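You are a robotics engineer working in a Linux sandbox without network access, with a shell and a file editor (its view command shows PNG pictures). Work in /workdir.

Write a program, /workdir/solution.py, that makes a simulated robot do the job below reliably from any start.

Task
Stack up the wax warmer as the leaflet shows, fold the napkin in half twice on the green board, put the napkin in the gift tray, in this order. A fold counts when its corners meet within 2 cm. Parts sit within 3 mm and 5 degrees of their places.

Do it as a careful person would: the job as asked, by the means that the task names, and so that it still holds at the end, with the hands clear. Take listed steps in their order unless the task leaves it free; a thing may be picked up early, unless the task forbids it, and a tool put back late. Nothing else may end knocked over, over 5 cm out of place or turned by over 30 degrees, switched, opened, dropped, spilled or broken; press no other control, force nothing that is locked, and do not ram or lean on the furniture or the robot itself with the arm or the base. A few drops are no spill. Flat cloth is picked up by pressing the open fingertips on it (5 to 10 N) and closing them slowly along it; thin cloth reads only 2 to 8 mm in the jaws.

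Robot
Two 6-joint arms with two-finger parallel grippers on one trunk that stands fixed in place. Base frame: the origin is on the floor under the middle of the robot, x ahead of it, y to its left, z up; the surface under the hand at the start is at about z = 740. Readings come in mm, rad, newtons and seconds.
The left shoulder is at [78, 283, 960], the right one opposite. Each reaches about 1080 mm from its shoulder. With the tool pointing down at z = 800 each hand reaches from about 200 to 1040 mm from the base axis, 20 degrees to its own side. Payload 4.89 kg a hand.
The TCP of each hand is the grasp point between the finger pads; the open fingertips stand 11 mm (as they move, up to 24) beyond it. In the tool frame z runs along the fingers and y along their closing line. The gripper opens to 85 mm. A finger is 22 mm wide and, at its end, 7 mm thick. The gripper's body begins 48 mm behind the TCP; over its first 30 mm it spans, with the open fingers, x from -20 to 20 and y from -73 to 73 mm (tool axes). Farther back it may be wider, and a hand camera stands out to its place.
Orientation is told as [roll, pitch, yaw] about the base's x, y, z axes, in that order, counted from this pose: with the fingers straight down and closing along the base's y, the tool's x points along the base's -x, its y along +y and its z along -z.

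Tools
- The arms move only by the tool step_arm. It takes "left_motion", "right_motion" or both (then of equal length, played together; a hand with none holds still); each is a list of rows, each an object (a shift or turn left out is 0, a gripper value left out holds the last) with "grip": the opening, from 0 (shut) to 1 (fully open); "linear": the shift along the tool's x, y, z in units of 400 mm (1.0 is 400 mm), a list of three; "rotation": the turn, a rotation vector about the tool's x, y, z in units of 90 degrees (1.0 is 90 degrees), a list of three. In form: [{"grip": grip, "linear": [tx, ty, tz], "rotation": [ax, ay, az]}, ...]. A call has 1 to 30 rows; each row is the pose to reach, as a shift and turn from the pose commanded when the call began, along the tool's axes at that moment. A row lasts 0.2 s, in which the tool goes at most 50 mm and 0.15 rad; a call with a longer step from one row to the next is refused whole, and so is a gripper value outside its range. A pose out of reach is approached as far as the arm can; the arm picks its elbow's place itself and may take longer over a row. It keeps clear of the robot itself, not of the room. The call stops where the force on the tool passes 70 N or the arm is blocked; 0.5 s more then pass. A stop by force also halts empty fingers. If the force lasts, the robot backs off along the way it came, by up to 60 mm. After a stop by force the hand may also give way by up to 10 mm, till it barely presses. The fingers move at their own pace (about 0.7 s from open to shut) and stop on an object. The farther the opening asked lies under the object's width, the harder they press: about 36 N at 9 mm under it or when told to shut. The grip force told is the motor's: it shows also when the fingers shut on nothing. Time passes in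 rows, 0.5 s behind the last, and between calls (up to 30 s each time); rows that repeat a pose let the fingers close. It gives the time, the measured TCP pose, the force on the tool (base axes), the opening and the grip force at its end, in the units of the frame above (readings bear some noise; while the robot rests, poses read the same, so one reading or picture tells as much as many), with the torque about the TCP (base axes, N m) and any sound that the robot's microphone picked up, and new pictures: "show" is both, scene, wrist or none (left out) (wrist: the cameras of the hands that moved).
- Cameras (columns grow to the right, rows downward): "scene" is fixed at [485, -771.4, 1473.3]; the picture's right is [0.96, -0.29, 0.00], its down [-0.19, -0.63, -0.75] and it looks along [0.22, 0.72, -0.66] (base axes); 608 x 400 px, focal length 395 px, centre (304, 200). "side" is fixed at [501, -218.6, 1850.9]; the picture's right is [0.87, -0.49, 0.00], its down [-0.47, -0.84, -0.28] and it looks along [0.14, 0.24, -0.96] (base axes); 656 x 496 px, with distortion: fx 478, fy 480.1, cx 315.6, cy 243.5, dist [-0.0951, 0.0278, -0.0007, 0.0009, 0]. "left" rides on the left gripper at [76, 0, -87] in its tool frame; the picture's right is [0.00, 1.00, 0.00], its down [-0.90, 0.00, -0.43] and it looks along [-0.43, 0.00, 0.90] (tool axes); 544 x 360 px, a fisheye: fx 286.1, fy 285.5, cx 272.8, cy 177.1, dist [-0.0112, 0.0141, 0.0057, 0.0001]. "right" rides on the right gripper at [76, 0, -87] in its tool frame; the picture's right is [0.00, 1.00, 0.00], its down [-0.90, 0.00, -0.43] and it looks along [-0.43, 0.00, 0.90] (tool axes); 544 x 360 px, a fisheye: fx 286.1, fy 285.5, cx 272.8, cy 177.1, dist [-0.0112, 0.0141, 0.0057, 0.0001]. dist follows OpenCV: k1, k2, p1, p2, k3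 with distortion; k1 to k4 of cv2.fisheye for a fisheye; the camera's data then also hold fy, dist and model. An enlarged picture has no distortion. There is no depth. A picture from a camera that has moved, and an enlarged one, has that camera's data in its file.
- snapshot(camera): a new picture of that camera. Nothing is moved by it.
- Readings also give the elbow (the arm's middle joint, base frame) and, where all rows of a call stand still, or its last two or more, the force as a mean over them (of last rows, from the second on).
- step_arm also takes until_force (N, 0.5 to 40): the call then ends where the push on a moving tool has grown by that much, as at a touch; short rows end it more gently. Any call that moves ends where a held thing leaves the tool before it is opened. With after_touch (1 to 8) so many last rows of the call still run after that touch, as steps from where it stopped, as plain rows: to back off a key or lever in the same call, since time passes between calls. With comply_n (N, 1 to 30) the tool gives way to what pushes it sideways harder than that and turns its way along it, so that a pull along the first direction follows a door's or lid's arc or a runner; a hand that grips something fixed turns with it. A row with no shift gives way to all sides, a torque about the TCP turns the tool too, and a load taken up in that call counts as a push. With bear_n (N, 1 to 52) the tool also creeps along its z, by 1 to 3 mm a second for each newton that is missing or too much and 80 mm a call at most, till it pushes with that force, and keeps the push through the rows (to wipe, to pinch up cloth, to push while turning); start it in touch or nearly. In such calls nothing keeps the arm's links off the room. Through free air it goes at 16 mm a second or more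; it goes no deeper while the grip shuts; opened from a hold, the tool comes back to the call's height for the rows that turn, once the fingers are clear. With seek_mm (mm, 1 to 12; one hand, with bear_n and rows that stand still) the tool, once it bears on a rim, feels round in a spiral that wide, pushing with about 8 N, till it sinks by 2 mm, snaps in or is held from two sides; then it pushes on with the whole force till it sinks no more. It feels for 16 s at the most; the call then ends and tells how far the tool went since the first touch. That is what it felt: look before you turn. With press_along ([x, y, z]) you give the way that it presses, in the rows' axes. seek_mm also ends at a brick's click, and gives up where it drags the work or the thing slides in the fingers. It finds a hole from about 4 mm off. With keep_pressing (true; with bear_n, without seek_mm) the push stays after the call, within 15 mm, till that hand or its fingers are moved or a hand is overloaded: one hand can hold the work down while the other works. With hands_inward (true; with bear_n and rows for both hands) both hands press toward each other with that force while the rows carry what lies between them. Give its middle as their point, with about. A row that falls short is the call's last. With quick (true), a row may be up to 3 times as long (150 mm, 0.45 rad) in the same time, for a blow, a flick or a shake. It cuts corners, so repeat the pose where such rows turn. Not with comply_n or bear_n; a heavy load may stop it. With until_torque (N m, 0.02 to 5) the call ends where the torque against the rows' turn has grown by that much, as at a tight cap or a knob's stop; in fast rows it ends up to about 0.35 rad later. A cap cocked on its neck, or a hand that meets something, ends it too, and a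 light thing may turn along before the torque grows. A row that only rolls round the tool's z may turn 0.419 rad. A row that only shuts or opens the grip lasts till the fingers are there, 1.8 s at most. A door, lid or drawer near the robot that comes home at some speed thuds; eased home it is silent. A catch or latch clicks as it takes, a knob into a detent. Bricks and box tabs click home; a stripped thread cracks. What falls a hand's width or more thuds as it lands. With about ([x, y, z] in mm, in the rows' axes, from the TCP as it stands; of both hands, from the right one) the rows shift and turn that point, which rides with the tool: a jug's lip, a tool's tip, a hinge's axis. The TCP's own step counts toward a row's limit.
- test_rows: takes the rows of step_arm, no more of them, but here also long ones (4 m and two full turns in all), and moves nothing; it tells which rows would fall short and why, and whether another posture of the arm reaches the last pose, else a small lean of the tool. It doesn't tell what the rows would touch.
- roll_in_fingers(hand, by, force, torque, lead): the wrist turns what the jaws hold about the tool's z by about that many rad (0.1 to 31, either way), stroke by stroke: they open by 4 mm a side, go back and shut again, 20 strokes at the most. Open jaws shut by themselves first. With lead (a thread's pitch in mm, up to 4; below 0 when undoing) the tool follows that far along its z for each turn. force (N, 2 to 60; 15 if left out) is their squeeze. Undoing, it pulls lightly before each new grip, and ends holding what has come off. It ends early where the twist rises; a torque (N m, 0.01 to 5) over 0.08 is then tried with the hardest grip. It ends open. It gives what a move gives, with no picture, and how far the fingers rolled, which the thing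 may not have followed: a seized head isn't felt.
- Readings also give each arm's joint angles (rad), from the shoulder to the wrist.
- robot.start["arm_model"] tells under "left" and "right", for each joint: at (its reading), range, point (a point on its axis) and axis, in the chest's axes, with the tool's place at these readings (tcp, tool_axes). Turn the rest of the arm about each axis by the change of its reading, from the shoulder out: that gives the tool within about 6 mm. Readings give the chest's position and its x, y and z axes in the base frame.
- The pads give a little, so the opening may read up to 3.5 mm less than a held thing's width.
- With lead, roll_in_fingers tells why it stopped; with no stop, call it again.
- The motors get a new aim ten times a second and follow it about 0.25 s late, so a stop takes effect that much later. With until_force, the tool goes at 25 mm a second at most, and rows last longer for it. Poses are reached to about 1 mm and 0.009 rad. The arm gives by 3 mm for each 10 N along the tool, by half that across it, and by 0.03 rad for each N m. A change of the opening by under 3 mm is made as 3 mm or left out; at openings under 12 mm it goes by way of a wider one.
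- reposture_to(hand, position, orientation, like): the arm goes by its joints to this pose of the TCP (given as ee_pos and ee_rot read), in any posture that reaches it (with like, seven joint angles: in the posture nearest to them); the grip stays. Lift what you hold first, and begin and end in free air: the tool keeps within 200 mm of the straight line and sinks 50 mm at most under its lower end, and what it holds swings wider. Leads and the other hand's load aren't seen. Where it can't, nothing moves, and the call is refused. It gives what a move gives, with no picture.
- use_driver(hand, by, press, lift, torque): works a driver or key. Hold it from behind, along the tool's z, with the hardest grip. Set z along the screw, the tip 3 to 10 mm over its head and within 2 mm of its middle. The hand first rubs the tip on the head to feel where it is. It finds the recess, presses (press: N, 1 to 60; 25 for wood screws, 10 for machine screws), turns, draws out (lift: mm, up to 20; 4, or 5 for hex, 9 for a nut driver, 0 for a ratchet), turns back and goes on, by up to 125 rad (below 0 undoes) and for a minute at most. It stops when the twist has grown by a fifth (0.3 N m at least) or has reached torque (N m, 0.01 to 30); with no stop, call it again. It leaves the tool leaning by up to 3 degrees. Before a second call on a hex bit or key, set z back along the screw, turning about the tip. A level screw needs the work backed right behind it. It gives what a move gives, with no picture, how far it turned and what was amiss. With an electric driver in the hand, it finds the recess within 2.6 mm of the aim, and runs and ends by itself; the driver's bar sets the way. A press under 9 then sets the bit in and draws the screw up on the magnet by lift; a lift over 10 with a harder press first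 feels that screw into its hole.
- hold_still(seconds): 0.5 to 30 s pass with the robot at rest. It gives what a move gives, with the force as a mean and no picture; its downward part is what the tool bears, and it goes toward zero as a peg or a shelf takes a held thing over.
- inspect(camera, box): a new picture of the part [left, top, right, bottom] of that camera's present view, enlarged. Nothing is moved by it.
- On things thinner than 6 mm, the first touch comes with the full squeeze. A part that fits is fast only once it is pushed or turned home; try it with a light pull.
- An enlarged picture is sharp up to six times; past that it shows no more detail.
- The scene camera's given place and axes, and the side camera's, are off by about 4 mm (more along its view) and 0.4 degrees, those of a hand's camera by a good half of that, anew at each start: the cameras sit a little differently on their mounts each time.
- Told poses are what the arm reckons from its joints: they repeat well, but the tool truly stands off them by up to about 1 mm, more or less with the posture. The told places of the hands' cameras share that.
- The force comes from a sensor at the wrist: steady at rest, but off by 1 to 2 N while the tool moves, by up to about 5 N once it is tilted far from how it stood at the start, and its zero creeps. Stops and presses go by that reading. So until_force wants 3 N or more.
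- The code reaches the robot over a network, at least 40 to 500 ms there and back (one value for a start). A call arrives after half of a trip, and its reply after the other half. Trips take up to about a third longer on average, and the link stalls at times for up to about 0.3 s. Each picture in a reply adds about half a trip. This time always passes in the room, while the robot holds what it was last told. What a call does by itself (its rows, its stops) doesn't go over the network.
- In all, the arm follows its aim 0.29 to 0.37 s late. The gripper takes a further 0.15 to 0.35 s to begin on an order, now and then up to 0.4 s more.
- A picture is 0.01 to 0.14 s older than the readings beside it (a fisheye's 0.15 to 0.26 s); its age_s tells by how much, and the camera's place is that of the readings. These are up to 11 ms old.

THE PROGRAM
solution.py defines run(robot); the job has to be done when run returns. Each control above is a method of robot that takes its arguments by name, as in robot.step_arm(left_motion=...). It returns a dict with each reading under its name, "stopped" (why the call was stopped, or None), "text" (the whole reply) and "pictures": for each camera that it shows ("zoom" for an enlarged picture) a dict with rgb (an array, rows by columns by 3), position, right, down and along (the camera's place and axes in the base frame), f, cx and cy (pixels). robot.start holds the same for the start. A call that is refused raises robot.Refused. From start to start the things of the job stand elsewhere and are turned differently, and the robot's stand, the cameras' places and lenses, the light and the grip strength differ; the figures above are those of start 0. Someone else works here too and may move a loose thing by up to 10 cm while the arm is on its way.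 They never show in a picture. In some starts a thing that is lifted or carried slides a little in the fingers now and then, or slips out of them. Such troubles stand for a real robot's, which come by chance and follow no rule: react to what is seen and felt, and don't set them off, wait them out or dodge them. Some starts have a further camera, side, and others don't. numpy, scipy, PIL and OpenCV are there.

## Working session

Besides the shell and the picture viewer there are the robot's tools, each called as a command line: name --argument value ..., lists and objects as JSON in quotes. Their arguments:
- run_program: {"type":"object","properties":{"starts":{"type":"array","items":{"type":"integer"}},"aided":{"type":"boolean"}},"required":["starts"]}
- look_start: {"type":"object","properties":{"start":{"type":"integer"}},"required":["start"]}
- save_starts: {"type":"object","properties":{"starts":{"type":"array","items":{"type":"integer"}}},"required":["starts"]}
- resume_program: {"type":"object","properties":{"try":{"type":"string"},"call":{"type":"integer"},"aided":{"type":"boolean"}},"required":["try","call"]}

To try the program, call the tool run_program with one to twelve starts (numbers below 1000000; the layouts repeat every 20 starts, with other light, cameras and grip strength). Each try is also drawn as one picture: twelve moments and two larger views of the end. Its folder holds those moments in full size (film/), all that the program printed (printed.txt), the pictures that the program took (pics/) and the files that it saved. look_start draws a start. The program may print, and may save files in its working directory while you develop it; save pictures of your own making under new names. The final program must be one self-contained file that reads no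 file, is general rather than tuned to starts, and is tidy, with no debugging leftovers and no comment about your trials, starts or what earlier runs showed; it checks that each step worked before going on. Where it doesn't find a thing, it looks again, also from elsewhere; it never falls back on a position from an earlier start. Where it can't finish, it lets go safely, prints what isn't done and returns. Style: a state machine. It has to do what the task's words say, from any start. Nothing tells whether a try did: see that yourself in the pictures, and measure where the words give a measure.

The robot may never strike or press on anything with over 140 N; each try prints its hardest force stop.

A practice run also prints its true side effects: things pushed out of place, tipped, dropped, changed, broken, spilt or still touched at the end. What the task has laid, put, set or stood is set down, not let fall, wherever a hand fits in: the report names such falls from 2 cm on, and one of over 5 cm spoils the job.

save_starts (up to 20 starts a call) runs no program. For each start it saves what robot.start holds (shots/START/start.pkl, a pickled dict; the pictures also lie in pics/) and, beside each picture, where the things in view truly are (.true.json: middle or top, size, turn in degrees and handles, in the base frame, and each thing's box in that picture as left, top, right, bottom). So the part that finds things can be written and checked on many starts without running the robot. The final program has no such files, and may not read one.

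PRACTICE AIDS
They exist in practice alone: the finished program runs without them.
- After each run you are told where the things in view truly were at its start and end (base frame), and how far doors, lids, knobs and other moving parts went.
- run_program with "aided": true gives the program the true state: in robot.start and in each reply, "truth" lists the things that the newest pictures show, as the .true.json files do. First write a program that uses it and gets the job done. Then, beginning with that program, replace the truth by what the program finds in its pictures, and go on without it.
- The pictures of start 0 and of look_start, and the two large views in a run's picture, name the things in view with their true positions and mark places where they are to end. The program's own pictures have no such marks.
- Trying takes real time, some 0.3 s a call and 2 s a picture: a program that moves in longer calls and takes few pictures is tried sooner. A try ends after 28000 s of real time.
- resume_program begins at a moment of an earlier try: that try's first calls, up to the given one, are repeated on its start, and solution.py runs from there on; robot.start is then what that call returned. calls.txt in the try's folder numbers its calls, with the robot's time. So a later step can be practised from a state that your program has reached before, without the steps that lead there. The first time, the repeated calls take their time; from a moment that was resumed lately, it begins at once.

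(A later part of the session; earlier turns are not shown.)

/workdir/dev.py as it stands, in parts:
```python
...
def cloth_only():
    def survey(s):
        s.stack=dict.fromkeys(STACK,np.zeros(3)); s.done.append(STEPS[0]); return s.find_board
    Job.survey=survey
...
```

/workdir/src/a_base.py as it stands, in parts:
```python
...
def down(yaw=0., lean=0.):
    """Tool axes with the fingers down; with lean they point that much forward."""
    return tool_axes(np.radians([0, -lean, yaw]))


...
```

```bash
cd /workdir; cat src/a_base.py src/b_view.py src/d_flat.py src/e_rig.py
```

```text
"""Stack the wax warmer, fold the napkin twice on the board and lay it in the gift tray.

Lengths are in mm, angles in degrees, and places in the robot's base frame.
"""
import itertools
import math
from collections import Counter
from dataclasses import dataclass

import cv2
import numpy as np
from scipy.ndimage import maximum_filter1d
from scipy.optimize import least_squares
from scipy.spatial.transform import Rotation

STEPS = ['stack the wax warmer', 'fold the napkin twice', 'put the napkin in the gift tray']

AHEAD, LEFT, UP = np.eye(3)
HANDS = ('left', 'right')
SIDE = {'left': 1, 'right': -1}
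SHOULDER = {hand: np.array([60., 420. * SIDE[hand], 960.]) for hand in HANDS}   # where the upper arm swings
TABLE = 740.0                     # nominal height; the true one is felt
WIDE = 85.0                       # full opening of a gripper


@dataclass(frozen=True)
class Part:
    """A round part of the warmer. Heights count from its underside."""
    name: str
    radius: float
    height: float
    seat: float                   # its underside over the table, once it is stacked
    width: float                  # where the jaws take it
    hold: float                   # height of the fingertips in that grasp
    rims: tuple                   # edges that show from above as (radius, height), plainest first
    skirts: tuple                 # edges that show only on the camera's side
    face: tuple                   # band that shows its colour: inner radius, outer radius
    colour: tuple                 # against the table, see View.colours


FOOT = Part('foot', 46, 20, 0, 92, 0, ((46, 19), (29.5, 19)), (), (0, 42), (.31, -.23, -.95))
CUP = Part('tealight cup', 21.5, 18, 9, 43, 12, ((21.5, 18),), ((21.25, 0),), (0, 19), (.32, -1.08, -1.0))
TEALIGHT = Part('tealight', 19, 32, 13, 38, 16, ((19, 24),), ((19, 1),), (4, 16), (-.02, .02, .27))
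SLEEVE = Part('sleeve', 29, 70, 14, 58, 42, ((29, 69), (25, 69)), ((29, 1),), (24, 28), (-.31, .06, -.5))
COLLAR = Part('collar', 29, 19, 77, 58, 9, ((29, 18), (25, 18)), ((29, 6.5),), (22, 28), (.35, -.30, -.7))
DISH = Part('dish', 29, 20, 89, 58, 10, ((29, 19), (26, 20)), ((29, 6),), (0, 27), (0, .03, .14))
TART = Part('wax tart', 17, 16, 101, 34, 9, ((16.6, 15),), ((14, 0),), (0, 14), (.45, .21, -.05))
DOME = Part('dome', 32, 41, 102, 17.5, 26, ((31.75, 8.5), (9, 38)), ((31.75, 0),), (0, 27), (-.44, .08, -.47))
STACK = (FOOT, CUP, TEALIGHT, SLEEVE, COLLAR, DISH, TART, DOME)
PLAINEST_FIRST = (FOOT, DOME, SLEEVE, TART, CUP, COLLAR, TEALIGHT, DISH)

NAPKIN_COLOUR = (.13, .29, -.15)
BOARD_COLOUR = (-.27, -.15, -.58)
TRAY_COLOUR = (.17, -.29, -.07)


class GiveUp(Exception):
    """The job cannot be carried on."""


# ---------------------------------------------------------------- geometry

def length(v):
    return float(np.linalg.norm(v))


def unit(v):
    return np.asarray(v, float) / length(v)


def at(xy, z):
    return np.array([xy[0], xy[1], z], float)


def apart(a, b):
    """Distance as seen from above."""
    return math.hypot(a[0] - b[0], a[1] - b[1])


def resample(points, marks, count):
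    """So many points on a line through others, evenly spaced by the marks of these."""
    return np.array([np.interp(np.linspace(0, marks[-1], count), marks, column) for column in np.transpose(points)]).T


def turn(axis, degrees):
    return Rotation.from_rotvec(unit(axis) * math.radians(degrees)).as_matrix()


def tool_axes(roll_pitch_yaw):
    return Rotation.from_euler('xyz', roll_pitch_yaw).as_matrix() @ np.diag([-1., 1., -1.])


def down(yaw=0., lean=0.):
    """Tool axes with the fingers down; with lean they point that much forward."""
    return tool_axes(np.radians([0, -lean, yaw]))


def heading(direction):
    return math.degrees(math.atan2(direction[1], direction[0]))


def tip_length(gap):
    """How far the fingertips stand beyond the TCP."""
    return float(np.interp(gap, [0, 17, 33, 42, 58, 70, 85], [24, 24, 23, 22, 19.5, 16.5, 11]))


def closing(opening):
    """Openings, row by row, with which the jaws shut slowly on cloth."""
    return [*np.arange(opening - 4, 11, -4), 6, 0, 0, 0]


def tips_at(point, axes, gap=0.):
    """The TCP that has the fingertips over a point, their lowest edge at its height."""
    edge = 11 * abs(axes[2, 0]) + (7 + gap / 2) * abs(axes[2, 1])
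    return point - axes[:, 2] * tip_length(gap) + UP * edge


def in_reach(hand, point, axes):
    """Whether upper arm and forearm span the way to the wrist, with some to spare."""
    wrist = point - axes[:, 2] * 242 - SHOULDER[hand]
    bearing = math.atan2(wrist[1], wrist[0]) + math.asin(SIDE[hand] * 134 / max(134, length(wrist[:2])))
    across = np.array([-math.sin(bearing), math.cos(bearing), 0])
    return length(wrist - across * (wrist @ across) - 100 * unit(np.cross(axes[:, 2], across))) < 803


def leaned_to_reach(hand, point, axes):
    """The axes, with the fingers leaning away from the shoulder as far as it takes to get there."""
    hinge = np.cross(point - SHOULDER[hand], UP)
    choices = [turn(hinge, lean) @ axes for lean in range(0, 45, 5)]
    return next((choice for choice in choices if in_reach(hand, point, choice)), choices[-1])


def hand_points(gap):
    """Outermost points of fingers, links and camera, in the tool's axes."""
    tip, half = tip_length(gap), gap / 2
    outline = [(11, half, tip), (11, half + 7, tip), (0, half + 7, tip), (11, half + 12, tip - 20),
               (13, half + 20, tip - 36), (15, half + 28, -25), (20, 73, -48), (20, 30, -48)]
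    points = [(i * x, j * y, z) for x, y, z in outline for i in (-1, 1) for j in (-1, 1)]
    return np.array(points + list(itertools.product((45, 70, 98), (-24, 0, 24), (-66,))))


def clearance(points, obstacles):
    """Least distance of points from upright cylinders, each given as (place, radius, top)."""
    return min((np.maximum(np.linalg.norm((points - place)[:, :2], axis=1) - radius, points[:, 2] - top).min()
                for place, radius, top in obstacles), default=math.inf)


def lift_needed(points, obstacles):
    """For each set of points, how far it has to rise to pass well clear of such cylinders."""
    return np.max([np.where(np.linalg.norm((points - place)[..., :2], axis=-1) < radius + 12,
                            top + 12 - points[..., 2], 0).max(-1) for place, radius, top in obstacles], axis=0)


# ---------------------------------------------------------------- pictures

class Camera:
    """What is learnt about a hand's camera while the job runs."""

    def __init__(self):
        self.mount = np.zeros(6)
        self.table_colour = np.zeros(3)

    def learn_table(self, views, patch):
        """Take the colour of the bare table from points that mostly lie on it."""
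        self.table_colour = np.zeros(3)
        seen = np.vstack([colours[shows] for colours, shows in (view.colours(patch) for view in views)])
        if not len(seen):
            raise GiveUp('the table does not show in the pictures')
        guess = np.median(seen[seen[:, 2] >= np.percentile(seen[:, 2], 40)], axis=0)
        for _ in range(4):
            guess = np.average(seen, axis=0, weights=likeness(seen, guess, (.06, .06, .3)) + 1e-9)
        self.table_colour = guess


class View:
    """A picture from a hand's camera, with the pose of that hand."""

    def __init__(self, picture, tcp, tool, gap, camera):
        self.picture, self.tcp, self.tool, self.gap, self.camera = picture, tcp, tool, gap, camera
        self.focal = np.array([picture['f'], picture.get('fy', picture['f'])])
        self.middle = np.array([picture['cx'], picture['cy']])
        self.fisheye = picture['dist'] if picture.get('model') == 'fisheye' else None
        self.remount(camera.mount)
        self.free = self._beside_fingers()
        self._slopes = {}

    def remount(self, mount):
        """Correct the camera's told place by a shift and a turn in the tool's axes."""
        told = np.array([self.picture[key] for key in ('right', 'down', 'along')]).T
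        self.eye = np.array(self.picture['position']) + self.tool @ mount[:3]
        self.axes = Rotation.from_rotvec(self.tool @ mount[3:]).as_matrix() @ told

    def project(self, points):
        d = (np.asarray(points) - self.eye) @ self.axes
        if self.fisheye is None:
            return self.middle + self.focal * d[..., :2] / np.maximum(d[..., 2:], 1e-3)
        r = np.hypot(d[..., 0], d[..., 1]) + 1e-9
        angle = np.arctan2(r, d[..., 2])
        bend = np.polyval([*self.fisheye[3::-1], 1], np.minimum(angle, 1.4) ** 2)
        return self.middle + self.focal * d[..., :2] * (angle * bend / r)[..., None]

    def _beside_fingers(self):
        free = np.ones(self.picture['rgb'].shape[:2], np.uint8)
        tip, half = tip_length(self.gap), self.gap / 2
        pad = [(13, half - 2, tip + 2), (13, half + 9, tip + 2), (13, half - 2, tip - 38), (14, half + 18, tip - 36)]
        links = [(16, half, tip - 36), (17, half + 24, tip - 36), (21, 8, -48), (21, 75, -48)]
        for side, piece in itertools.product((-1, 1), (pad, links)):
            corners = np.array([(s * x, side * y, z) for x, y, z in piece for s in (-1, 1)])
            pixels = np.clip(self.project(self.tcp + corners @ self.tool.T), -9999, 9999)
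            cv2.fillConvexPoly(free, cv2.convexHull(pixels.astype(np.int32)), 0)
        free[:2] = free[-2:] = free[:, :2] = free[:, -2:] = 0
        return free

    @staticmethod
    def sample(image, pixels):
        grid = pixels.reshape(-1, pixels.shape[-2], 2).astype(np.float32)
        values = cv2.remap(image, grid, None, cv2.INTER_LINEAR)
        return values.reshape(pixels.shape[:-1] + image.shape[2:])

    def colours(self, points):
        """Colours against the table's (log of red/green, blue/green, brightness), and which points show."""
        pixels = self.project(points)
        red, green, blue = np.moveaxis(np.log(self.sample(self.picture['rgb'], pixels) + np.float32(8)), -1, 0)
        colours = np.stack([red - green, blue - green, (red + green + blue) / 3], -1)
        return colours - np.float32(self.camera.table_colour), self.sample(self.free, pixels) > 0

    def edges(self, points, tangents, blur):
        """How plainly (0 to 1) an edge runs along each tangent, and which points show."""
        if blur not in self._slopes:
            smooth = cv2.GaussianBlur(np.log(self.picture['rgb'].astype(np.float32) + 20), (0, 0), blur)
            self._slopes[blur] = [cv2.Sobel(smooth, -1, i, 1 - i, scale=blur / 8) for i in (1, 0)]
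        pixels = self.project(points)
        t = self.project(points + tangents * .5) - pixels
        t /= np.linalg.norm(t, axis=-1, keepdims=True) + 1e-9
        du, dv = (self.sample(slope, pixels) for slope in self._slopes[blur])
        across = np.linalg.norm(du * t[..., 1:] - dv * t[..., :1], axis=-1)
        along = np.linalg.norm(du * t[..., :1] + dv * t[..., 1:], axis=-1)
        strength = np.maximum(across - along, 0)
        shows = self.sample(self.free, pixels) > 0
        return shows * strength / (strength + .03), shows


def plane(centre, half_x, half_y, step):
    """A level grid of points round a centre."""
    x, y = (np.arange(-half, half + 1e-6, step) for half in (half_x, half_y))
    return centre + x[:, None, None] * AHEAD + y[:, None] * LEFT


def likeness(colours, wanted, spread=(.15, .2, .45)):
    return np.exp(-.5 * (((colours - wanted) / spread) ** 2).sum(-1)).astype(np.float32)


# ---------------------------------------------------------------- finding board, napkin and tray

class Outline:
    """A flat, roughly rectangular thing. Its axes are the ones nearest to ahead and left."""

    def __init__(self, points):
        self.points = points
        angle = cv2.minAreaRect(points[:, :2].astype(np.float32))[2]
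        self.yaw = (angle + 45) % 90 - 45
        self.ahead, self.left = (turn(UP, self.yaw) @ axis for axis in (AHEAD, LEFT))
        spans = points @ np.array([self.ahead, self.left]).T
        self.size = np.ptp(spans, axis=0)
        middle = spans.min(0) + self.size / 2
        self.centre = self.ahead * middle[0] + self.left * middle[1] + UP * points[0, 2]

    def corner(self, ahead, left):
        return self.points[(self.points @ (self.ahead * ahead + self.left * left)).argmax()]

    def edge(self, start, direction, lanes=(0,)):
        """How far the outline lies from a point along a direction: the mean over lanes to its sides."""
        along, aside = (self.points - start) @ direction, (self.points - start) @ np.cross(UP, direction)
        off = [np.abs(aside - lane) for lane in lanes]
        return float(np.mean([along[d <= max(2, d.min())].max() for d in off]))

    def overhang(self, inner):
        """How far another outline sticks out over this one's rectangle."""
        spans = np.abs((inner.points - self.centre) @ np.array([self.ahead, self.left]).T)
        return float((spans - self.size / 2).max())


class FlatMap:
    """Views laid over each other as seen from above, each spot sorted by its colour."""
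    KINDS = {'pale': (0, 0, 0), 'napkin': NAPKIN_COLOUR, 'board': BOARD_COLOUR, 'tray': TRAY_COLOUR}

    def __init__(self, views, centre, half, step=1.):
        self.grid, self.step = plane(centre, half, half, step), step
        seen = [view.colours(self.grid) for view in views]
        count = sum(shows.astype(np.float32) for _, shows in seen)
        colours = sum(colours * shows[..., None] for colours, shows in seen) / np.maximum(count, 1)[..., None]
        self.colours = cv2.GaussianBlur(colours, (0, 0), 1)
        scores = np.array([likeness(self.colours, colour, (.12, .12, .6)) for colour in self.KINDS.values()])
        known = (count > 0) & (scores.max(0) > .02)
        pale = (scores.argmax(0) == 0).astype(np.uint8)
        scores[0] *= cv2.morphologyEx(pale, cv2.MORPH_OPEN, self.brush(4))     # two colours blur into a pale seam
        self.kind = np.where(known, scores.argmax(0), -1)

    def brush(self, width):
        return np.ones((int(width / self.step) | 1,) * 2, np.uint8)

    def mask(self, kind):
        return (self.kind == list(self.KINDS).index(kind)).astype(np.uint8)

    def outline(self, *kinds, least=90.):
        """The largest patch of these kinds, with stripes bridged, if it is no smaller than least squared."""
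        mask = cv2.morphologyEx(sum(self.mask(kind) for kind in kinds), cv2.MORPH_OPEN, self.brush(5))
        mask = cv2.morphologyEx(mask, cv2.MORPH_CLOSE, self.brush(17))
        rim = max(cv2.findContours(mask, cv2.RETR_EXTERNAL, cv2.CHAIN_APPROX_NONE)[0], key=cv2.contourArea,
                  default=None)
        if rim is None or cv2.contourArea(rim) * self.step ** 2 < least ** 2:
            return None
        return Outline(self.grid[rim[:, 0, 1], rim[:, 0, 0]])

    def onto_stripe(self, point, across):
        """The point, shifted across onto the napkin's stripe if one runs close by."""
        offsets = self.grid[self.mask('napkin') == 0] - point
        near = (np.abs(offsets @ across) < 22) & (np.abs(offsets @ np.cross(UP, across)) < 4)
        if near.sum() * self.step ** 2 < 20:
            return point
        return point + across * np.median(offsets[near] @ across)


# ---------------------------------------------------------------- the robot

class Rig:
    """Moves and pictures in the base frame. A pose is (TCP, tool axes, opening or None to keep it)."""

    def __init__(self, robot):
        self.robot = robot
        self.readings = dict(robot.start)
        self.cameras = {hand: Camera() for hand in HANDS}
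        self.wide = {}                # the last whole picture of each hand's camera

    def call(self, tool, **arguments):
        reply = getattr(self.robot, tool)(**arguments)
        self.readings.update(reply)
        return reply

    def tcp(self, hand):
        return np.array(self.readings[hand + '_ee_pos'], float)

    def axes(self, hand):
        return tool_axes(self.readings[hand + '_ee_rot'])

    def gap(self, hand):
        return self.readings[hand + '_finger_gap']

    def push(self, hand):
        return self.readings[hand + '_wrist_force'][2]

    def row(self, hand, tcp, axes, gap):
        now = self.axes(hand)
        row = {'linear': (now.T @ (tcp - self.tcp(hand)) / 400).tolist(),
               'rotation': (Rotation.from_matrix(now.T @ axes).as_rotvec() / (math.pi / 2)).tolist()}
        if gap is not None:
            row['grip'] = float(np.clip(gap / WIDE, 0, 1))
        return row

    def follow(self, ways, **options):
        """Run each hand through its poses. Tells why they did not get to the end, or None."""
        for first in range(0, len(next(iter(ways.values()))), 30):
            pieces = {hand: way[first:first + 30] for hand, way in ways.items()}
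            rows = {hand + '_motion': [self.row(hand, *pose) for pose in piece] for hand, piece in pieces.items()}
            stopped = self.call('step_arm', **rows, **options)['stopped']
            if stopped:
                return stopped
            if any(length(self.tcp(hand) - piece[-1][0]) > 8 for hand, piece in pieces.items()):
                return 'a hand fell short of its goal'
        return None

    def move(self, goals, step=40., dwell=0, **options):
        """Take each hand straight to its pose. Tells why they did not get there, or None."""
        turns = {hand: Rotation.from_matrix(axes @ self.axes(hand).T).as_rotvec()
                 for hand, (_, axes, _) in goals.items()}
        count = max(1, *(math.ceil(max(length(goals[hand][0] - self.tcp(hand)) / step, length(turns[hand]) / .12))
                         for hand in goals))
        shares = [min(1, i / count) for i in range(1, count + dwell + 1)]
        return self.follow({hand: [(self.tcp(hand) + (tcp - self.tcp(hand)) * share,
                                    Rotation.from_rotvec(turns[hand] * share).as_matrix() @ self.axes(hand), gap)
                                   for share in shares] for hand, (tcp, _, gap) in goals.items()}, **options)

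    def go(self, goals, **options):
        """A move through free air, which has to get there."""
        if self.move(goals, **options):
            trouble = self.move(goals, **options)
            if trouble:
                raise GiveUp(trouble)

    def shift(self, hands, offset, **options):
        return self.move({hand: (self.tcp(hand) + offset, self.axes(hand), None) for hand in hands}, **options)

    def travel(self, goals, level):
        """Rise to a level, cross over and come down to the poses."""
        low = [hand for hand in goals if self.tcp(hand)[2] < level - 5]
        if low:
            self.go({hand: (at(self.tcp(hand), level), self.axes(hand), None) for hand in low}, step=30)
        self.go({hand: (at(tcp, max(tcp[2], level)), axes, gap) for hand, (tcp, axes, gap) in goals.items()})
        if any(tcp[2] < level - 1 for tcp, _, _ in goals.values()):
            self.go(goals, step=25)

    def grip(self, hands, gap, rows=5):
        self.call('step_arm', **{hand + '_motion': [{'grip': float(np.clip(gap / WIDE, 0, 1))}] * rows
                                 for hand in hands})

    def settle(self):
        self.call('hold_still', seconds=.5)

    def view(self, hand, picture):
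        return View(picture, self.tcp(hand), self.axes(hand), self.gap(hand), self.cameras[hand])

    def look(self, hand):
        self.settle()
        self.wide[hand] = self.view(hand, self.call('snapshot', camera=hand)['pictures'][hand])
        return self.wide[hand]

    def zoom(self, hand, point, radius):
        """An enlarged picture of the surroundings of a point."""
        self.settle()
        wide, lens = self.wide[hand], self.wide[hand].picture
        point = wide.tcp + wide.tool @ self.axes(hand).T @ (point - self.tcp(hand))
        middle, half = wide.project(point), lens['f'] * radius / length(point - wide.eye)
        size = lens['rgb'].shape[1::-1]
        box = np.r_[np.clip(middle - half, 0, np.subtract(size, 40)), np.clip(middle + half, 40, size)]
        return self.view(hand, self.call('inspect', camera=hand, box=[int(x) for x in box])['pictures']['zoom'])

    def feel(self, hand, depth):
        """Sink until something is touched. Gives the height of the shut fingertips there, or None."""
        touched = self.shift([hand], -UP * depth, step=5, until_force=4)
        self.settle()
        return self.tcp(hand)[2] - tip_length(0) if touched else None
```

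```bash
cd /workdir; cat src/c_parts.py src/f_job.py
```

```text
# ---------------------------------------------------------------- finding the warmer's parts

ROUND = np.linspace(0, 2 * np.pi, 120, endpoint=False)
SPOKES = np.c_[np.cos(ROUND), np.sin(ROUND), 0 * ROUND]
TANGENTS = np.cross(UP, SPOKES)


def part_scores(views, part, grid, step):
    """For each place of a grid, how well the views show the part's rim and colour standing there."""
    radius, height = part.rims[0]
    reach = int(radius / step) + 4
    x, y = np.mgrid[-reach:reach + 1, -reach:reach + 1] * step
    r, angle = np.hypot(x, y), np.arctan2(y, x)
    rim = np.exp(-.5 * ((r - radius) / 1.6) ** 2)
    arcs = [rim * np.maximum(np.cos(angle - middle) - .8, 0) for middle in ROUND[::15]]
    face = (r >= part.face[0]) & (r <= part.face[1])

    def mean(image, weights, factor=1.):
        return cv2.filter2D(image.astype(np.float32), -1, (weights * factor / weights.sum()).astype(np.float32))

    total, count = 0., .4
    for view in views:
        colours, shows = view.colours(grid + UP * height)
        smooth = cv2.GaussianBlur(colours, (0, 0), .8)
        dy, dx = (cv2.Sobel(smooth, -1, i, 1 - i, scale=1 / (8 * step)) for i in (1, 0))
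        power = (dx * dx + dy * dy).sum(-1) + .01 ** 2
        straight, oblique = (dx * dx - dy * dy).sum(-1) / power, (2 * dx * dy).sum(-1) / power
        pieces = [mean(straight, arc, np.cos(2 * angle)) + mean(oblique, arc, np.sin(2 * angle)) for arc in arcs]
        outline = np.sort(pieces, axis=0)[:4].mean(0)
        colour = np.abs(mean(likeness(colours, part.colour), face)) ** .7
        slant = np.linalg.norm((grid - view.eye)[..., :2], axis=-1) / (view.eye[2] - TABLE)
        weight = (mean(shows, rim) > .9) / (1 + slant ** 4)
        total = total + weight * np.maximum(outline, 0) * colour
        count = count + weight
    return total / count


def find_parts(views, wanted, known, centre, half, lifts=(0,), least=.15):
    """Places of the wanted parts in a square or so much above it, none of them inside a known part."""
    step = 2.
    grids = np.array([plane(centre + UP * lift, half, half, step) for lift in lifts])
    found = {}
    for part in (p for p in PLAINEST_FIRST if p in wanted):
        scores = np.array([part_scores(views, part, grid, step) for grid in grids])
        for other, place in {**known, **found}.items():
            beside = np.linalg.norm((grids - place)[..., :2], axis=-1)
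            scores[(beside < other.radius + part.radius - 8) & (grids[..., 2] < place[2] + other.height / 3)] = 0
        best = np.unravel_index(scores.argmax(), scores.shape)
        if scores[best] > least:
            found[part] = grids[best]
    return found


def fit_part(view, part, guess, span=6., rise=0., near_half=False):
    """The place near a guess where a part's edges lie best on the picture's, and how well (0 to 1).

    With rise, the height is free by that much, too. near_half is for a part with others on it.
    """
    facing = SPOKES @ (view.eye - guess)
    edges = [(ring, facing > (-10 if near_half else -np.inf)) for ring in part.rims]
    edges += [(ring, facing > ring[0]) for ring in part.skirts]
    points = np.vstack([SPOKES[seen] * radius + UP * height for (radius, height), seen in edges])
    tangents = np.vstack([TANGENTS[seen] for _, seen in edges])
    scale = view.focal[0] / length(guess + UP * part.height - view.eye)
    fine = np.linspace(-1, 1, 5) if rise else np.zeros(1)
    stages = ((span, .75, np.arange(-rise, rise + 1e-6, 1.5), round(max(1.2, scale * .6), 1)),
              (1., .25, fine * 1.2, 1.2), (.21, .07, fine * .3, 1.2))
    place = guess
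    for reach, step, lifts, blur in stages:
        offsets = np.arange(-reach, reach + 1e-6, step)
        places = place + np.array(list(itertools.product(offsets, offsets, lifts)))
        strength, shows = view.edges(places[:, None] + points, tangents, blur)
        best = strength.sum(1).argmax()
        place = places[best]
    return place, float(strength[best].sum() / max(shows[best].sum(), len(points) / 3))


def solve_mount(views, foot):
    """The camera's true seat on the hand and the foot's place, from views of the foot from all round."""
    seen = [(fit_part(v, FOOT, foot, 9, 9)[0] - v.eye) @ v.axes for v in views]

    def misses(x):
        for view in views:
            view.remount(x[:6])
        off = [(v.eye + v.axes @ d - at(x[6:], foot[2])) / (.1, .1, .4) for v, d in zip(views, seen)]
        return np.r_[np.ravel(off), x[:3] / 2, x[3:6] / .004]

    result = least_squares(misses, np.r_[np.zeros(6), foot[:2]])
    return result.x[:6], at(result.x[6:], foot[2]), float(np.abs(result.fun[:-6]).max())


# ---------------------------------------------------------------- the job

class Job:
    """The state machine: each state does one step, checks it and gives the next state.

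    The left hand stacks and does the exact looking; both fold; the right one takes the napkin to the tray.
    """
    MOST_VISITS = 16
    DETOURS = ((0, 0), (45, 60), (-45, -60), (45, -60), (-45, 60))          # of a repeated look
    NUDGES = ((0, 0), (0, 0), (0, 0), (1.5, 0), (-1.5, 0))                  # after landing on a rim
    STROKES = (((-38, 130), (-8, 130)), ((-11, 22), (-11, 0)), ((-11, 50), (-11, 10)))   # from where the folds meet

    def __init__(self, robot):
        self.rig = Rig(robot)
        self.visits = Counter()
        self.attempt = 0
        self.done = []                # steps of the task that are finished
        self.table = TABLE
        self.foot = None
        self.stack = {FOOT: np.zeros(3)}   # stacked parts, each with its place from the foot's
        self.loose = {}               # places of the others
        self.hover_axes = None
        self.held = None              # place of the held part in the tool's axes
        self.landings = 0
        self.seated = self.has_slid = self.smoothed = False
        self.home = None              # where the held part was taken from
        self.slipped_at = None
        self.board = self.napkin = self.shape = self.flat = self.tray = self.spread = None

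    def run(self):
        state = self.find_foot
        while state:
            key = (state.__name__, len(self.stack), len(self.done))
            self.attempt = self.visits[key]
            if self.attempt == self.MOST_VISITS:
                raise GiveUp('no success in the step "%s"' % state.__name__.replace('_', ' '))
            self.visits[key] += 1
            state = state()

    @property
    def part(self):
        """The part whose turn it is."""
        return STACK[len(self.stack)]

    @property
    def perched(self):
        """Whether that part stands on something other than the table."""
        return self.loose[self.part][2] > self.table + 7

    @property
    def safe_level(self):
        """A height of the TCP at which an empty hand passes over the whole warmer."""
        return self.table + 195

    @property
    def detour(self):
        return at(self.DETOURS[self.attempt % len(self.DETOURS)], 0)

    def parked(self, hand):
        return {hand: (np.array([480, 440 * SIDE[hand], self.table + 270]), down(), WIDE)}

    def look_from(self, hand, point, lean=0.):
        """A picture from high over the table; it does no harm if the hand stops a little short."""
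        if self.rig.tcp(hand)[2] < self.safe_level - 5:
            self.rig.shift([hand], UP * (self.safe_level - self.rig.tcp(hand)[2]), step=30)
        self.rig.move({hand: (point, leaned_to_reach(hand, point, down(0, lean)), None)})
        return self.rig.look(hand)

    # ------------------------------------------------------------ finding the parts

    def views_of_parts(self):
        spots = ((600, 520, -10), (600, 360, -10), (600, 200, -10), (810, 200, 0), (810, 360, 0), (810, 520, 0))
        return [self.look_from('left', at((x, y), self.table + 250) + self.detour, lean) for x, y, lean in spots]

    def find_foot(self):
        self.rig.travel({**self.parked('left'), **self.parked('right')}, self.safe_level)
        views, middle = self.views_of_parts(), at((730, 370), self.table)
        self.rig.cameras['left'].learn_table(views, plane(middle, 180, 180, 6))
        self.foot = find_parts(views, [FOOT], {}, middle, 340).get(FOOT)
        return self.find_foot if self.foot is None else self.calibrate

    def over_foot(self, height, yaw=0., gap=WIDE):
        tcp = self.foot + UP * height
        return {'left': (tcp, leaned_to_reach('left', tcp, down(yaw)), gap)}

    def calibrate(self):
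        """Feel the table's height in the foot's recess, and learn how the camera sits on the hand."""
        rig = self.rig
        rig.travel(self.over_foot(125), self.safe_level)
        self.foot, quality = fit_part(rig.look('left'), FOOT, self.foot, 12)
        if quality < .5:
            return self.find_foot
        rig.go(self.over_foot(75, gap=0), step=15, dwell=3)
        floor = rig.feel('left', 65)
        views = []
        rig.go(self.over_foot(120, gap=None))
        rig.grip(['left'], WIDE)
        for height, yaw in ((120, 0), (120, -80), (120, 80), (200, 0)):
            rig.go(self.over_foot(height, yaw))
            views.append(rig.zoom('left', self.foot + UP * 10, 66))
        if floor is None or fit_part(views[0], FOOT, self.foot, 9, 9)[1] < .5:
            return self.find_foot
        self.table = floor - CUP.seat
        mount, self.foot, misfit = solve_mount(views, at(self.foot, self.table))
        if misfit > 10:
            return self.calibrate
        rig.cameras['left'].mount = mount
        return self.survey

    def find_stack(self, views):
        top = list(self.stack)[-1]
        place = find_parts(views, [top], {}, self.foot + UP * top.seat, 140).get(top)
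        if place is not None:
            self.foot = at(place, self.table)

    def survey(self):
        views, wanted = self.views_of_parts(), STACK[len(self.stack):]
        self.find_stack(views)
        self.loose = find_parts(views, wanted, {FOOT: self.foot}, at((730, 340), self.table), 370)
        if self.slipped_at is not None:
            return self.find_fallen
        enough = len(self.loose) == len(wanted) or (self.attempt and self.part in self.loose)
        return self.aim if enough else self.survey

    def find_fallen(self):
        """A part that slipped out may have come to rest on something else."""
        part, spot = self.part, at(self.slipped_at, self.table)
        views = [self.look_from('left', spot + offset + self.detour / 2 + UP * 215)
                 for offset in ((-30, 0, 0), (60, 0, 0), (20, 70, 0), (20, -70, 0))]
        lifts = np.arange(0, self.slipped_at[2] - self.table + 1, 5)
        beside = {other: place for other, place in self.loose.items() if other is not part}
        place = find_parts(views, [part], {FOOT: self.foot, **beside}, spot, 130, lifts, .1).get(part)
        if place is None and part not in self.loose:
            return self.find_fallen
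        self.loose[part] = self.loose[part] if place is None else place
        return self.aim

    # ------------------------------------------------------------ stacking

    def obstacles(self, with_stack=True):
        """All that stands around the part whose turn it is."""
        places = {part: place for part, place in self.loose.items() if part is not self.part}
        if with_stack:
            places.update({part: self.foot + offset for part, offset in self.stack.items()})
        return [(place, part.radius, place[2] + part.height) for part, place in places.items()]

    def grasp_pose(self):
        """The grasp with the most room round the hand, as upright and as straight as will do."""
        part, place = self.part, self.loose[self.part]
        opening, obstacles = part.width + 22, self.obstacles(apart(place, self.foot) > 10)
        choices = []
        for yaw, lean in itertools.product(range(-90, 91, 10), range(0, 36, 5)):
            axes = down(yaw, lean)
            tcp = tips_at(place + UP * part.hold, axes, part.width)
            ends = ((tcp, axes), (at(tcp, self.safe_level), axes), (at(self.foot, self.safe_level), down(0, lean)))
            if all(in_reach('left', *end) for end in ends):
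                room = min(clearance(tcp + hand_points(opening) @ axes.T, obstacles), 12)
                choices.append((room - .04 * abs(yaw) - .3 * lean, tcp, axes, opening, lean))
        if not choices:
            raise GiveUp('the %s is out of reach' % part.name)
        _, tcp, axes, opening, lean = max(choices, key=lambda choice: choice[0])
        self.hover_axes = down(0, lean)
        return tcp, axes, opening

    def aim(self):
        """Look at the part from close above."""
        rig, part, place = self.rig, self.part, self.loose[self.part]
        tcp, axes, _ = self.grasp_pose()
        rig.travel({'left': (at(tcp, place[2] + part.rims[0][1] + 85), axes, WIDE)}, self.safe_level)
        view = rig.zoom('left', place + UP * part.height / 2, part.radius + 30)
        seen, quality = fit_part(view, part, place, 12, 0 if place[2] == self.table else 4.5)
        if quality < (.3 if self.perched else .45):
            return self.survey
        self.loose[part] = seen
        return self.aim if apart(seen, place) > 9 else self.grasp

    def grasp(self):
        """Come down gently, see that the part is still between the fingers, and take it."""
        rig, part, place, perched = self.rig, self.part, self.loose[self.part], self.perched
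        tcp, axes, opening = self.grasp_pose()
        above = {'left': (at(tcp, rig.tcp('left')[2]), axes, opening)}
        if np.trace(axes.T @ rig.axes('left')) < 2.9:
            rig.travel(above, self.safe_level)
        rig.go(above, dwell=2)
        if rig.move({'left': (tcp, axes, None)}, step=10, until_force=5):
            if not perched or rig.tcp('left')[2] > tcp[2] + part.rims[0][1] - part.hold:
                return self.survey
            rig.shift(['left'], UP * 3)
        seen, quality = fit_part(rig.look('left'), part, place, 5)
        if not perched and (quality < .4 or apart(seen, place) > 4):
            return self.survey
        rig.grip(['left'], part.width - 12)
        if not self.holding():
            rig.grip(['left'], opening)
            return self.survey
        self.held = rig.axes('left').T @ (place - rig.tcp('left')) * (1, 0, 1)
        self.landings, self.slipped_at = 0, None
        if perched:
            return self.set_aside
        self.home = place
        return self.carry

    def holding(self):
        return abs(self.rig.gap('left') - self.part.width) < 4

    def lost_part(self):
        self.slipped_at, self.held = self.held_place(), None
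        self.rig.grip(['left'], self.part.width + 12)
        return self.survey

    def hold_at(self, underside, axes):
        return {'left': (underside - axes @ self.held, axes, None)}

    def held_place(self):
        return self.rig.tcp('left') + self.rig.axes('left') @ self.held

    def over_stack(self):
        """Where the held part's underside is when it hovers over the part that is to bear it."""
        bearer = [part for part in self.stack if part.radius > self.part.radius - 4][-1]
        top = max(part.seat + part.height for part in self.stack)
        return at(self.foot + self.stack[bearer] / 2, self.table + top + 8)

    def carrying_way(self, end, end_axes):
        """Poses that bring the held part to a place: low, and round other things rather than over them."""
        start, axes, obstacles = self.held_place(), self.rig.axes('left'), self.obstacles()
        twist = Rotation.from_matrix(end_axes @ axes.T).as_rotvec()
        shares = np.linspace(0, 1, 61)

        def turned(share):
            return Rotation.from_rotvec(share * twist).as_matrix() @ axes

        hand, rim = hand_points(self.part.width) - self.held, SPOKES[::8] * self.part.radius
        load = np.array([np.vstack([hand @ turned(share).T, rim]) for share in shares])

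        def way_by(corner):
            legs = np.cumsum([0, apart(start, corner) + 1e-6, apart(corner, end) + 1e-6])
            way = resample([at(point, self.table + 15) for point in (start, corner, end)], legs, len(shares))
            lift = lift_needed(way[:, None] + load, obstacles)
            return legs[2] * (1 + 4 * np.mean(lift > 0)), way + UP * maximum_filter1d(lift, 3)[:, None]

        known = np.array([start, end, *(place for place, _, _ in obstacles)])
        corners = [(start + end) / 2, *itertools.product(*np.linspace(known.min(0), known.max(0), 9).T[:2])]
        way = min(map(way_by, corners), key=lambda choice: choice[0])[1]
        way[:, 2] = np.maximum(way[:, 2], (start[2] + 15) * (np.linalg.norm((way - start)[:, :2], axis=1) < 40))
        way = np.c_[np.vstack([start, way, end]), np.r_[0, shares, 1]]
        steps = np.diff(way, axis=0)
        rows = np.cumsum([0, *np.maximum(np.linalg.norm(steps[:, :3], axis=1) / 16, steps[:, 3] * length(twist) / .1)])
        return [(point[:3] - turned(point[3]) @ self.held, turned(point[3]), None)
                for point in resample(way, rows, math.ceil(rows[-1]) + 1)[1:]]

    def carry(self):
        trouble = self.rig.follow({'left': self.carrying_way(self.over_stack(), self.hover_axes)})
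        if not self.holding():
            return self.lost_part()
        return self.carry if trouble else self.align

    def put_back(self):
        """Stand the held part where it was taken from. Tells whether it stayed in the fingers till then."""
        rig = self.rig
        rig.follow({'left': self.carrying_way(self.home + UP * 25, rig.axes('left'))})
        if not self.holding():
            return False
        rig.shift(['left'], UP * (self.table - 12 - self.held_place()[2]), step=5, until_force=4)
        self.loose[self.part], self.held = at(self.held_place(), self.table), None
        rig.grip(['left'], self.part.width + 16)
        return True

    def set_aside(self):
        """A part that may sit askew in the fingers is stood on the table and taken anew."""
        return self.aim if self.put_back() else self.lost_part()

    def align(self):
        """See the held part and the foot in one picture, and bring the one over the other."""
        rig, part = self.rig, self.part
        view = rig.zoom('left', self.held_place() + UP * (part.rims[0][1] / 2 - 20), 72)
        if not self.holding():
            return self.lost_part()
        foot, quality = fit_part(view, FOOT, self.foot, 9, near_half=True)
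        if quality < .55:
            self.find_stack([self.look_from('left', self.foot + offset + UP * 260)
                             for offset in (AHEAD * -60, LEFT * 70, LEFT * -70, AHEAD * 70)])
            return self.carry
        self.foot = foot
        free, free_quality = fit_part(view, part, self.held_place(), 7.5, 7.5)
        kept = self.held_place() + view.tool[:, 1] * ((free - self.held_place()) @ view.tool[:, 1])
        self.has_slid = free_quality > fit_part(view, part, kept, 0)[1] + .1
        self.held = view.tool.T @ ((free if self.has_slid else kept) - view.tcp)
        rig.go(self.hold_at(self.over_stack() + at(self.NUDGES[self.landings], 0), self.hover_axes), dwell=2)
        return self.lower

    def lower(self):
        """Set the part down; the height at which it touches tells whether it is home."""
        rig, part, hover = self.rig, self.part, self.held_place()
        seat = self.table + part.seat
        rig.move(self.hold_at(at(hover, seat - 10), self.hover_axes), step=5, until_force=4)
        rig.settle()
        if not self.holding():
            return self.lost_part()
        high = self.held_place()[2] - seat
        self.seated = abs(high) < 2.8
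        self.landings += 1
        wedged = part is DOME and self.landings >= 3 and 0 < high < 9.5 and not self.has_slid
        if high >= 2.8 and not wedged:                # the dome binds in the fingers and drops home once let go
            rig.move(self.hold_at(hover, self.hover_axes), step=10)
            return self.align if self.landings < len(self.NUDGES) else self.set_aside
        rig.grip(['left'], part.width + 12)
        self.held = None
        rig.shift(['left'], UP * (part.height + 15), step=15)
        return self.check

    def see_on_stack(self, part, rise):
        """A part's place from the foot's, or None if it does not show on the stack."""
        seat = self.foot + UP * part.seat
        self.rig.go(self.over_foot(part.seat + part.rims[0][1] + 85), step=25)
        view = self.rig.zoom('left', seat - UP * part.seat / 4, 72)
        foot, foot_quality = fit_part(view, FOOT, self.foot, 9, near_half=True)
        place, quality = fit_part(view, part, foot + UP * part.seat, 6, rise)
        if min(foot_quality, quality + .1) < .55:
            return None
        self.foot = foot
        return place - foot

    def check(self):
        part = self.part
        offset = self.see_on_stack(part, 0 if self.seated else 7.5)
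        if offset is None:
            return self.survey
        if length(offset[:2]) > 2.2 + .3 * self.attempt or offset[2] > part.seat + 2.8:
            self.loose[part] = self.foot + offset
            return self.grasp
        self.stack[part] = offset
        del self.loose[part]
        if len(self.stack) < len(STACK):
            return self.aim if self.part in self.loose else self.survey
        self.done.append(STEPS[0])
        return self.find_board
```

```bash
cd /workdir; cat > exp10.py <<'EOF'
_staged=staged
def staged(self):
    _staged(self); rig=self.rig
    self.napkin = (rig.tcp('left') + rig.tcp('right')) / 2 + LEFT * 80
    rig.go({'right': (rig.tcp('right') + (0, -150, 100), down(), None), 'left': (rig.tcp('left') + UP * 100, down(), None)})
    return self.see_napkin
_ct=Job.check_tray
def check_tray(s):
    s.smoothed=True; return _ct(s)
Job.check_tray=check_tray
EOF
cat > solution.py <<'EOF'
import glob,sys
exec(''.join(open(f).read() for f in sorted(glob.glob('/workdir/src/*.py'))))
exec(open('/workdir/dev.py').read())
for _n in (7,8,9,10): exec(open('/workdir/exp%d.py'%_n).read())
CEN=dict(left=0,right=0); IRON=0
Q=('q',[(220,136,30),(100,100,30),(55,55,35),(25,25,42),(10,14,45),(0,10,45),(0,10,45)],-1)
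LAYS=[Q]
cloth_only()
EOF
```

```text
(no output)
```

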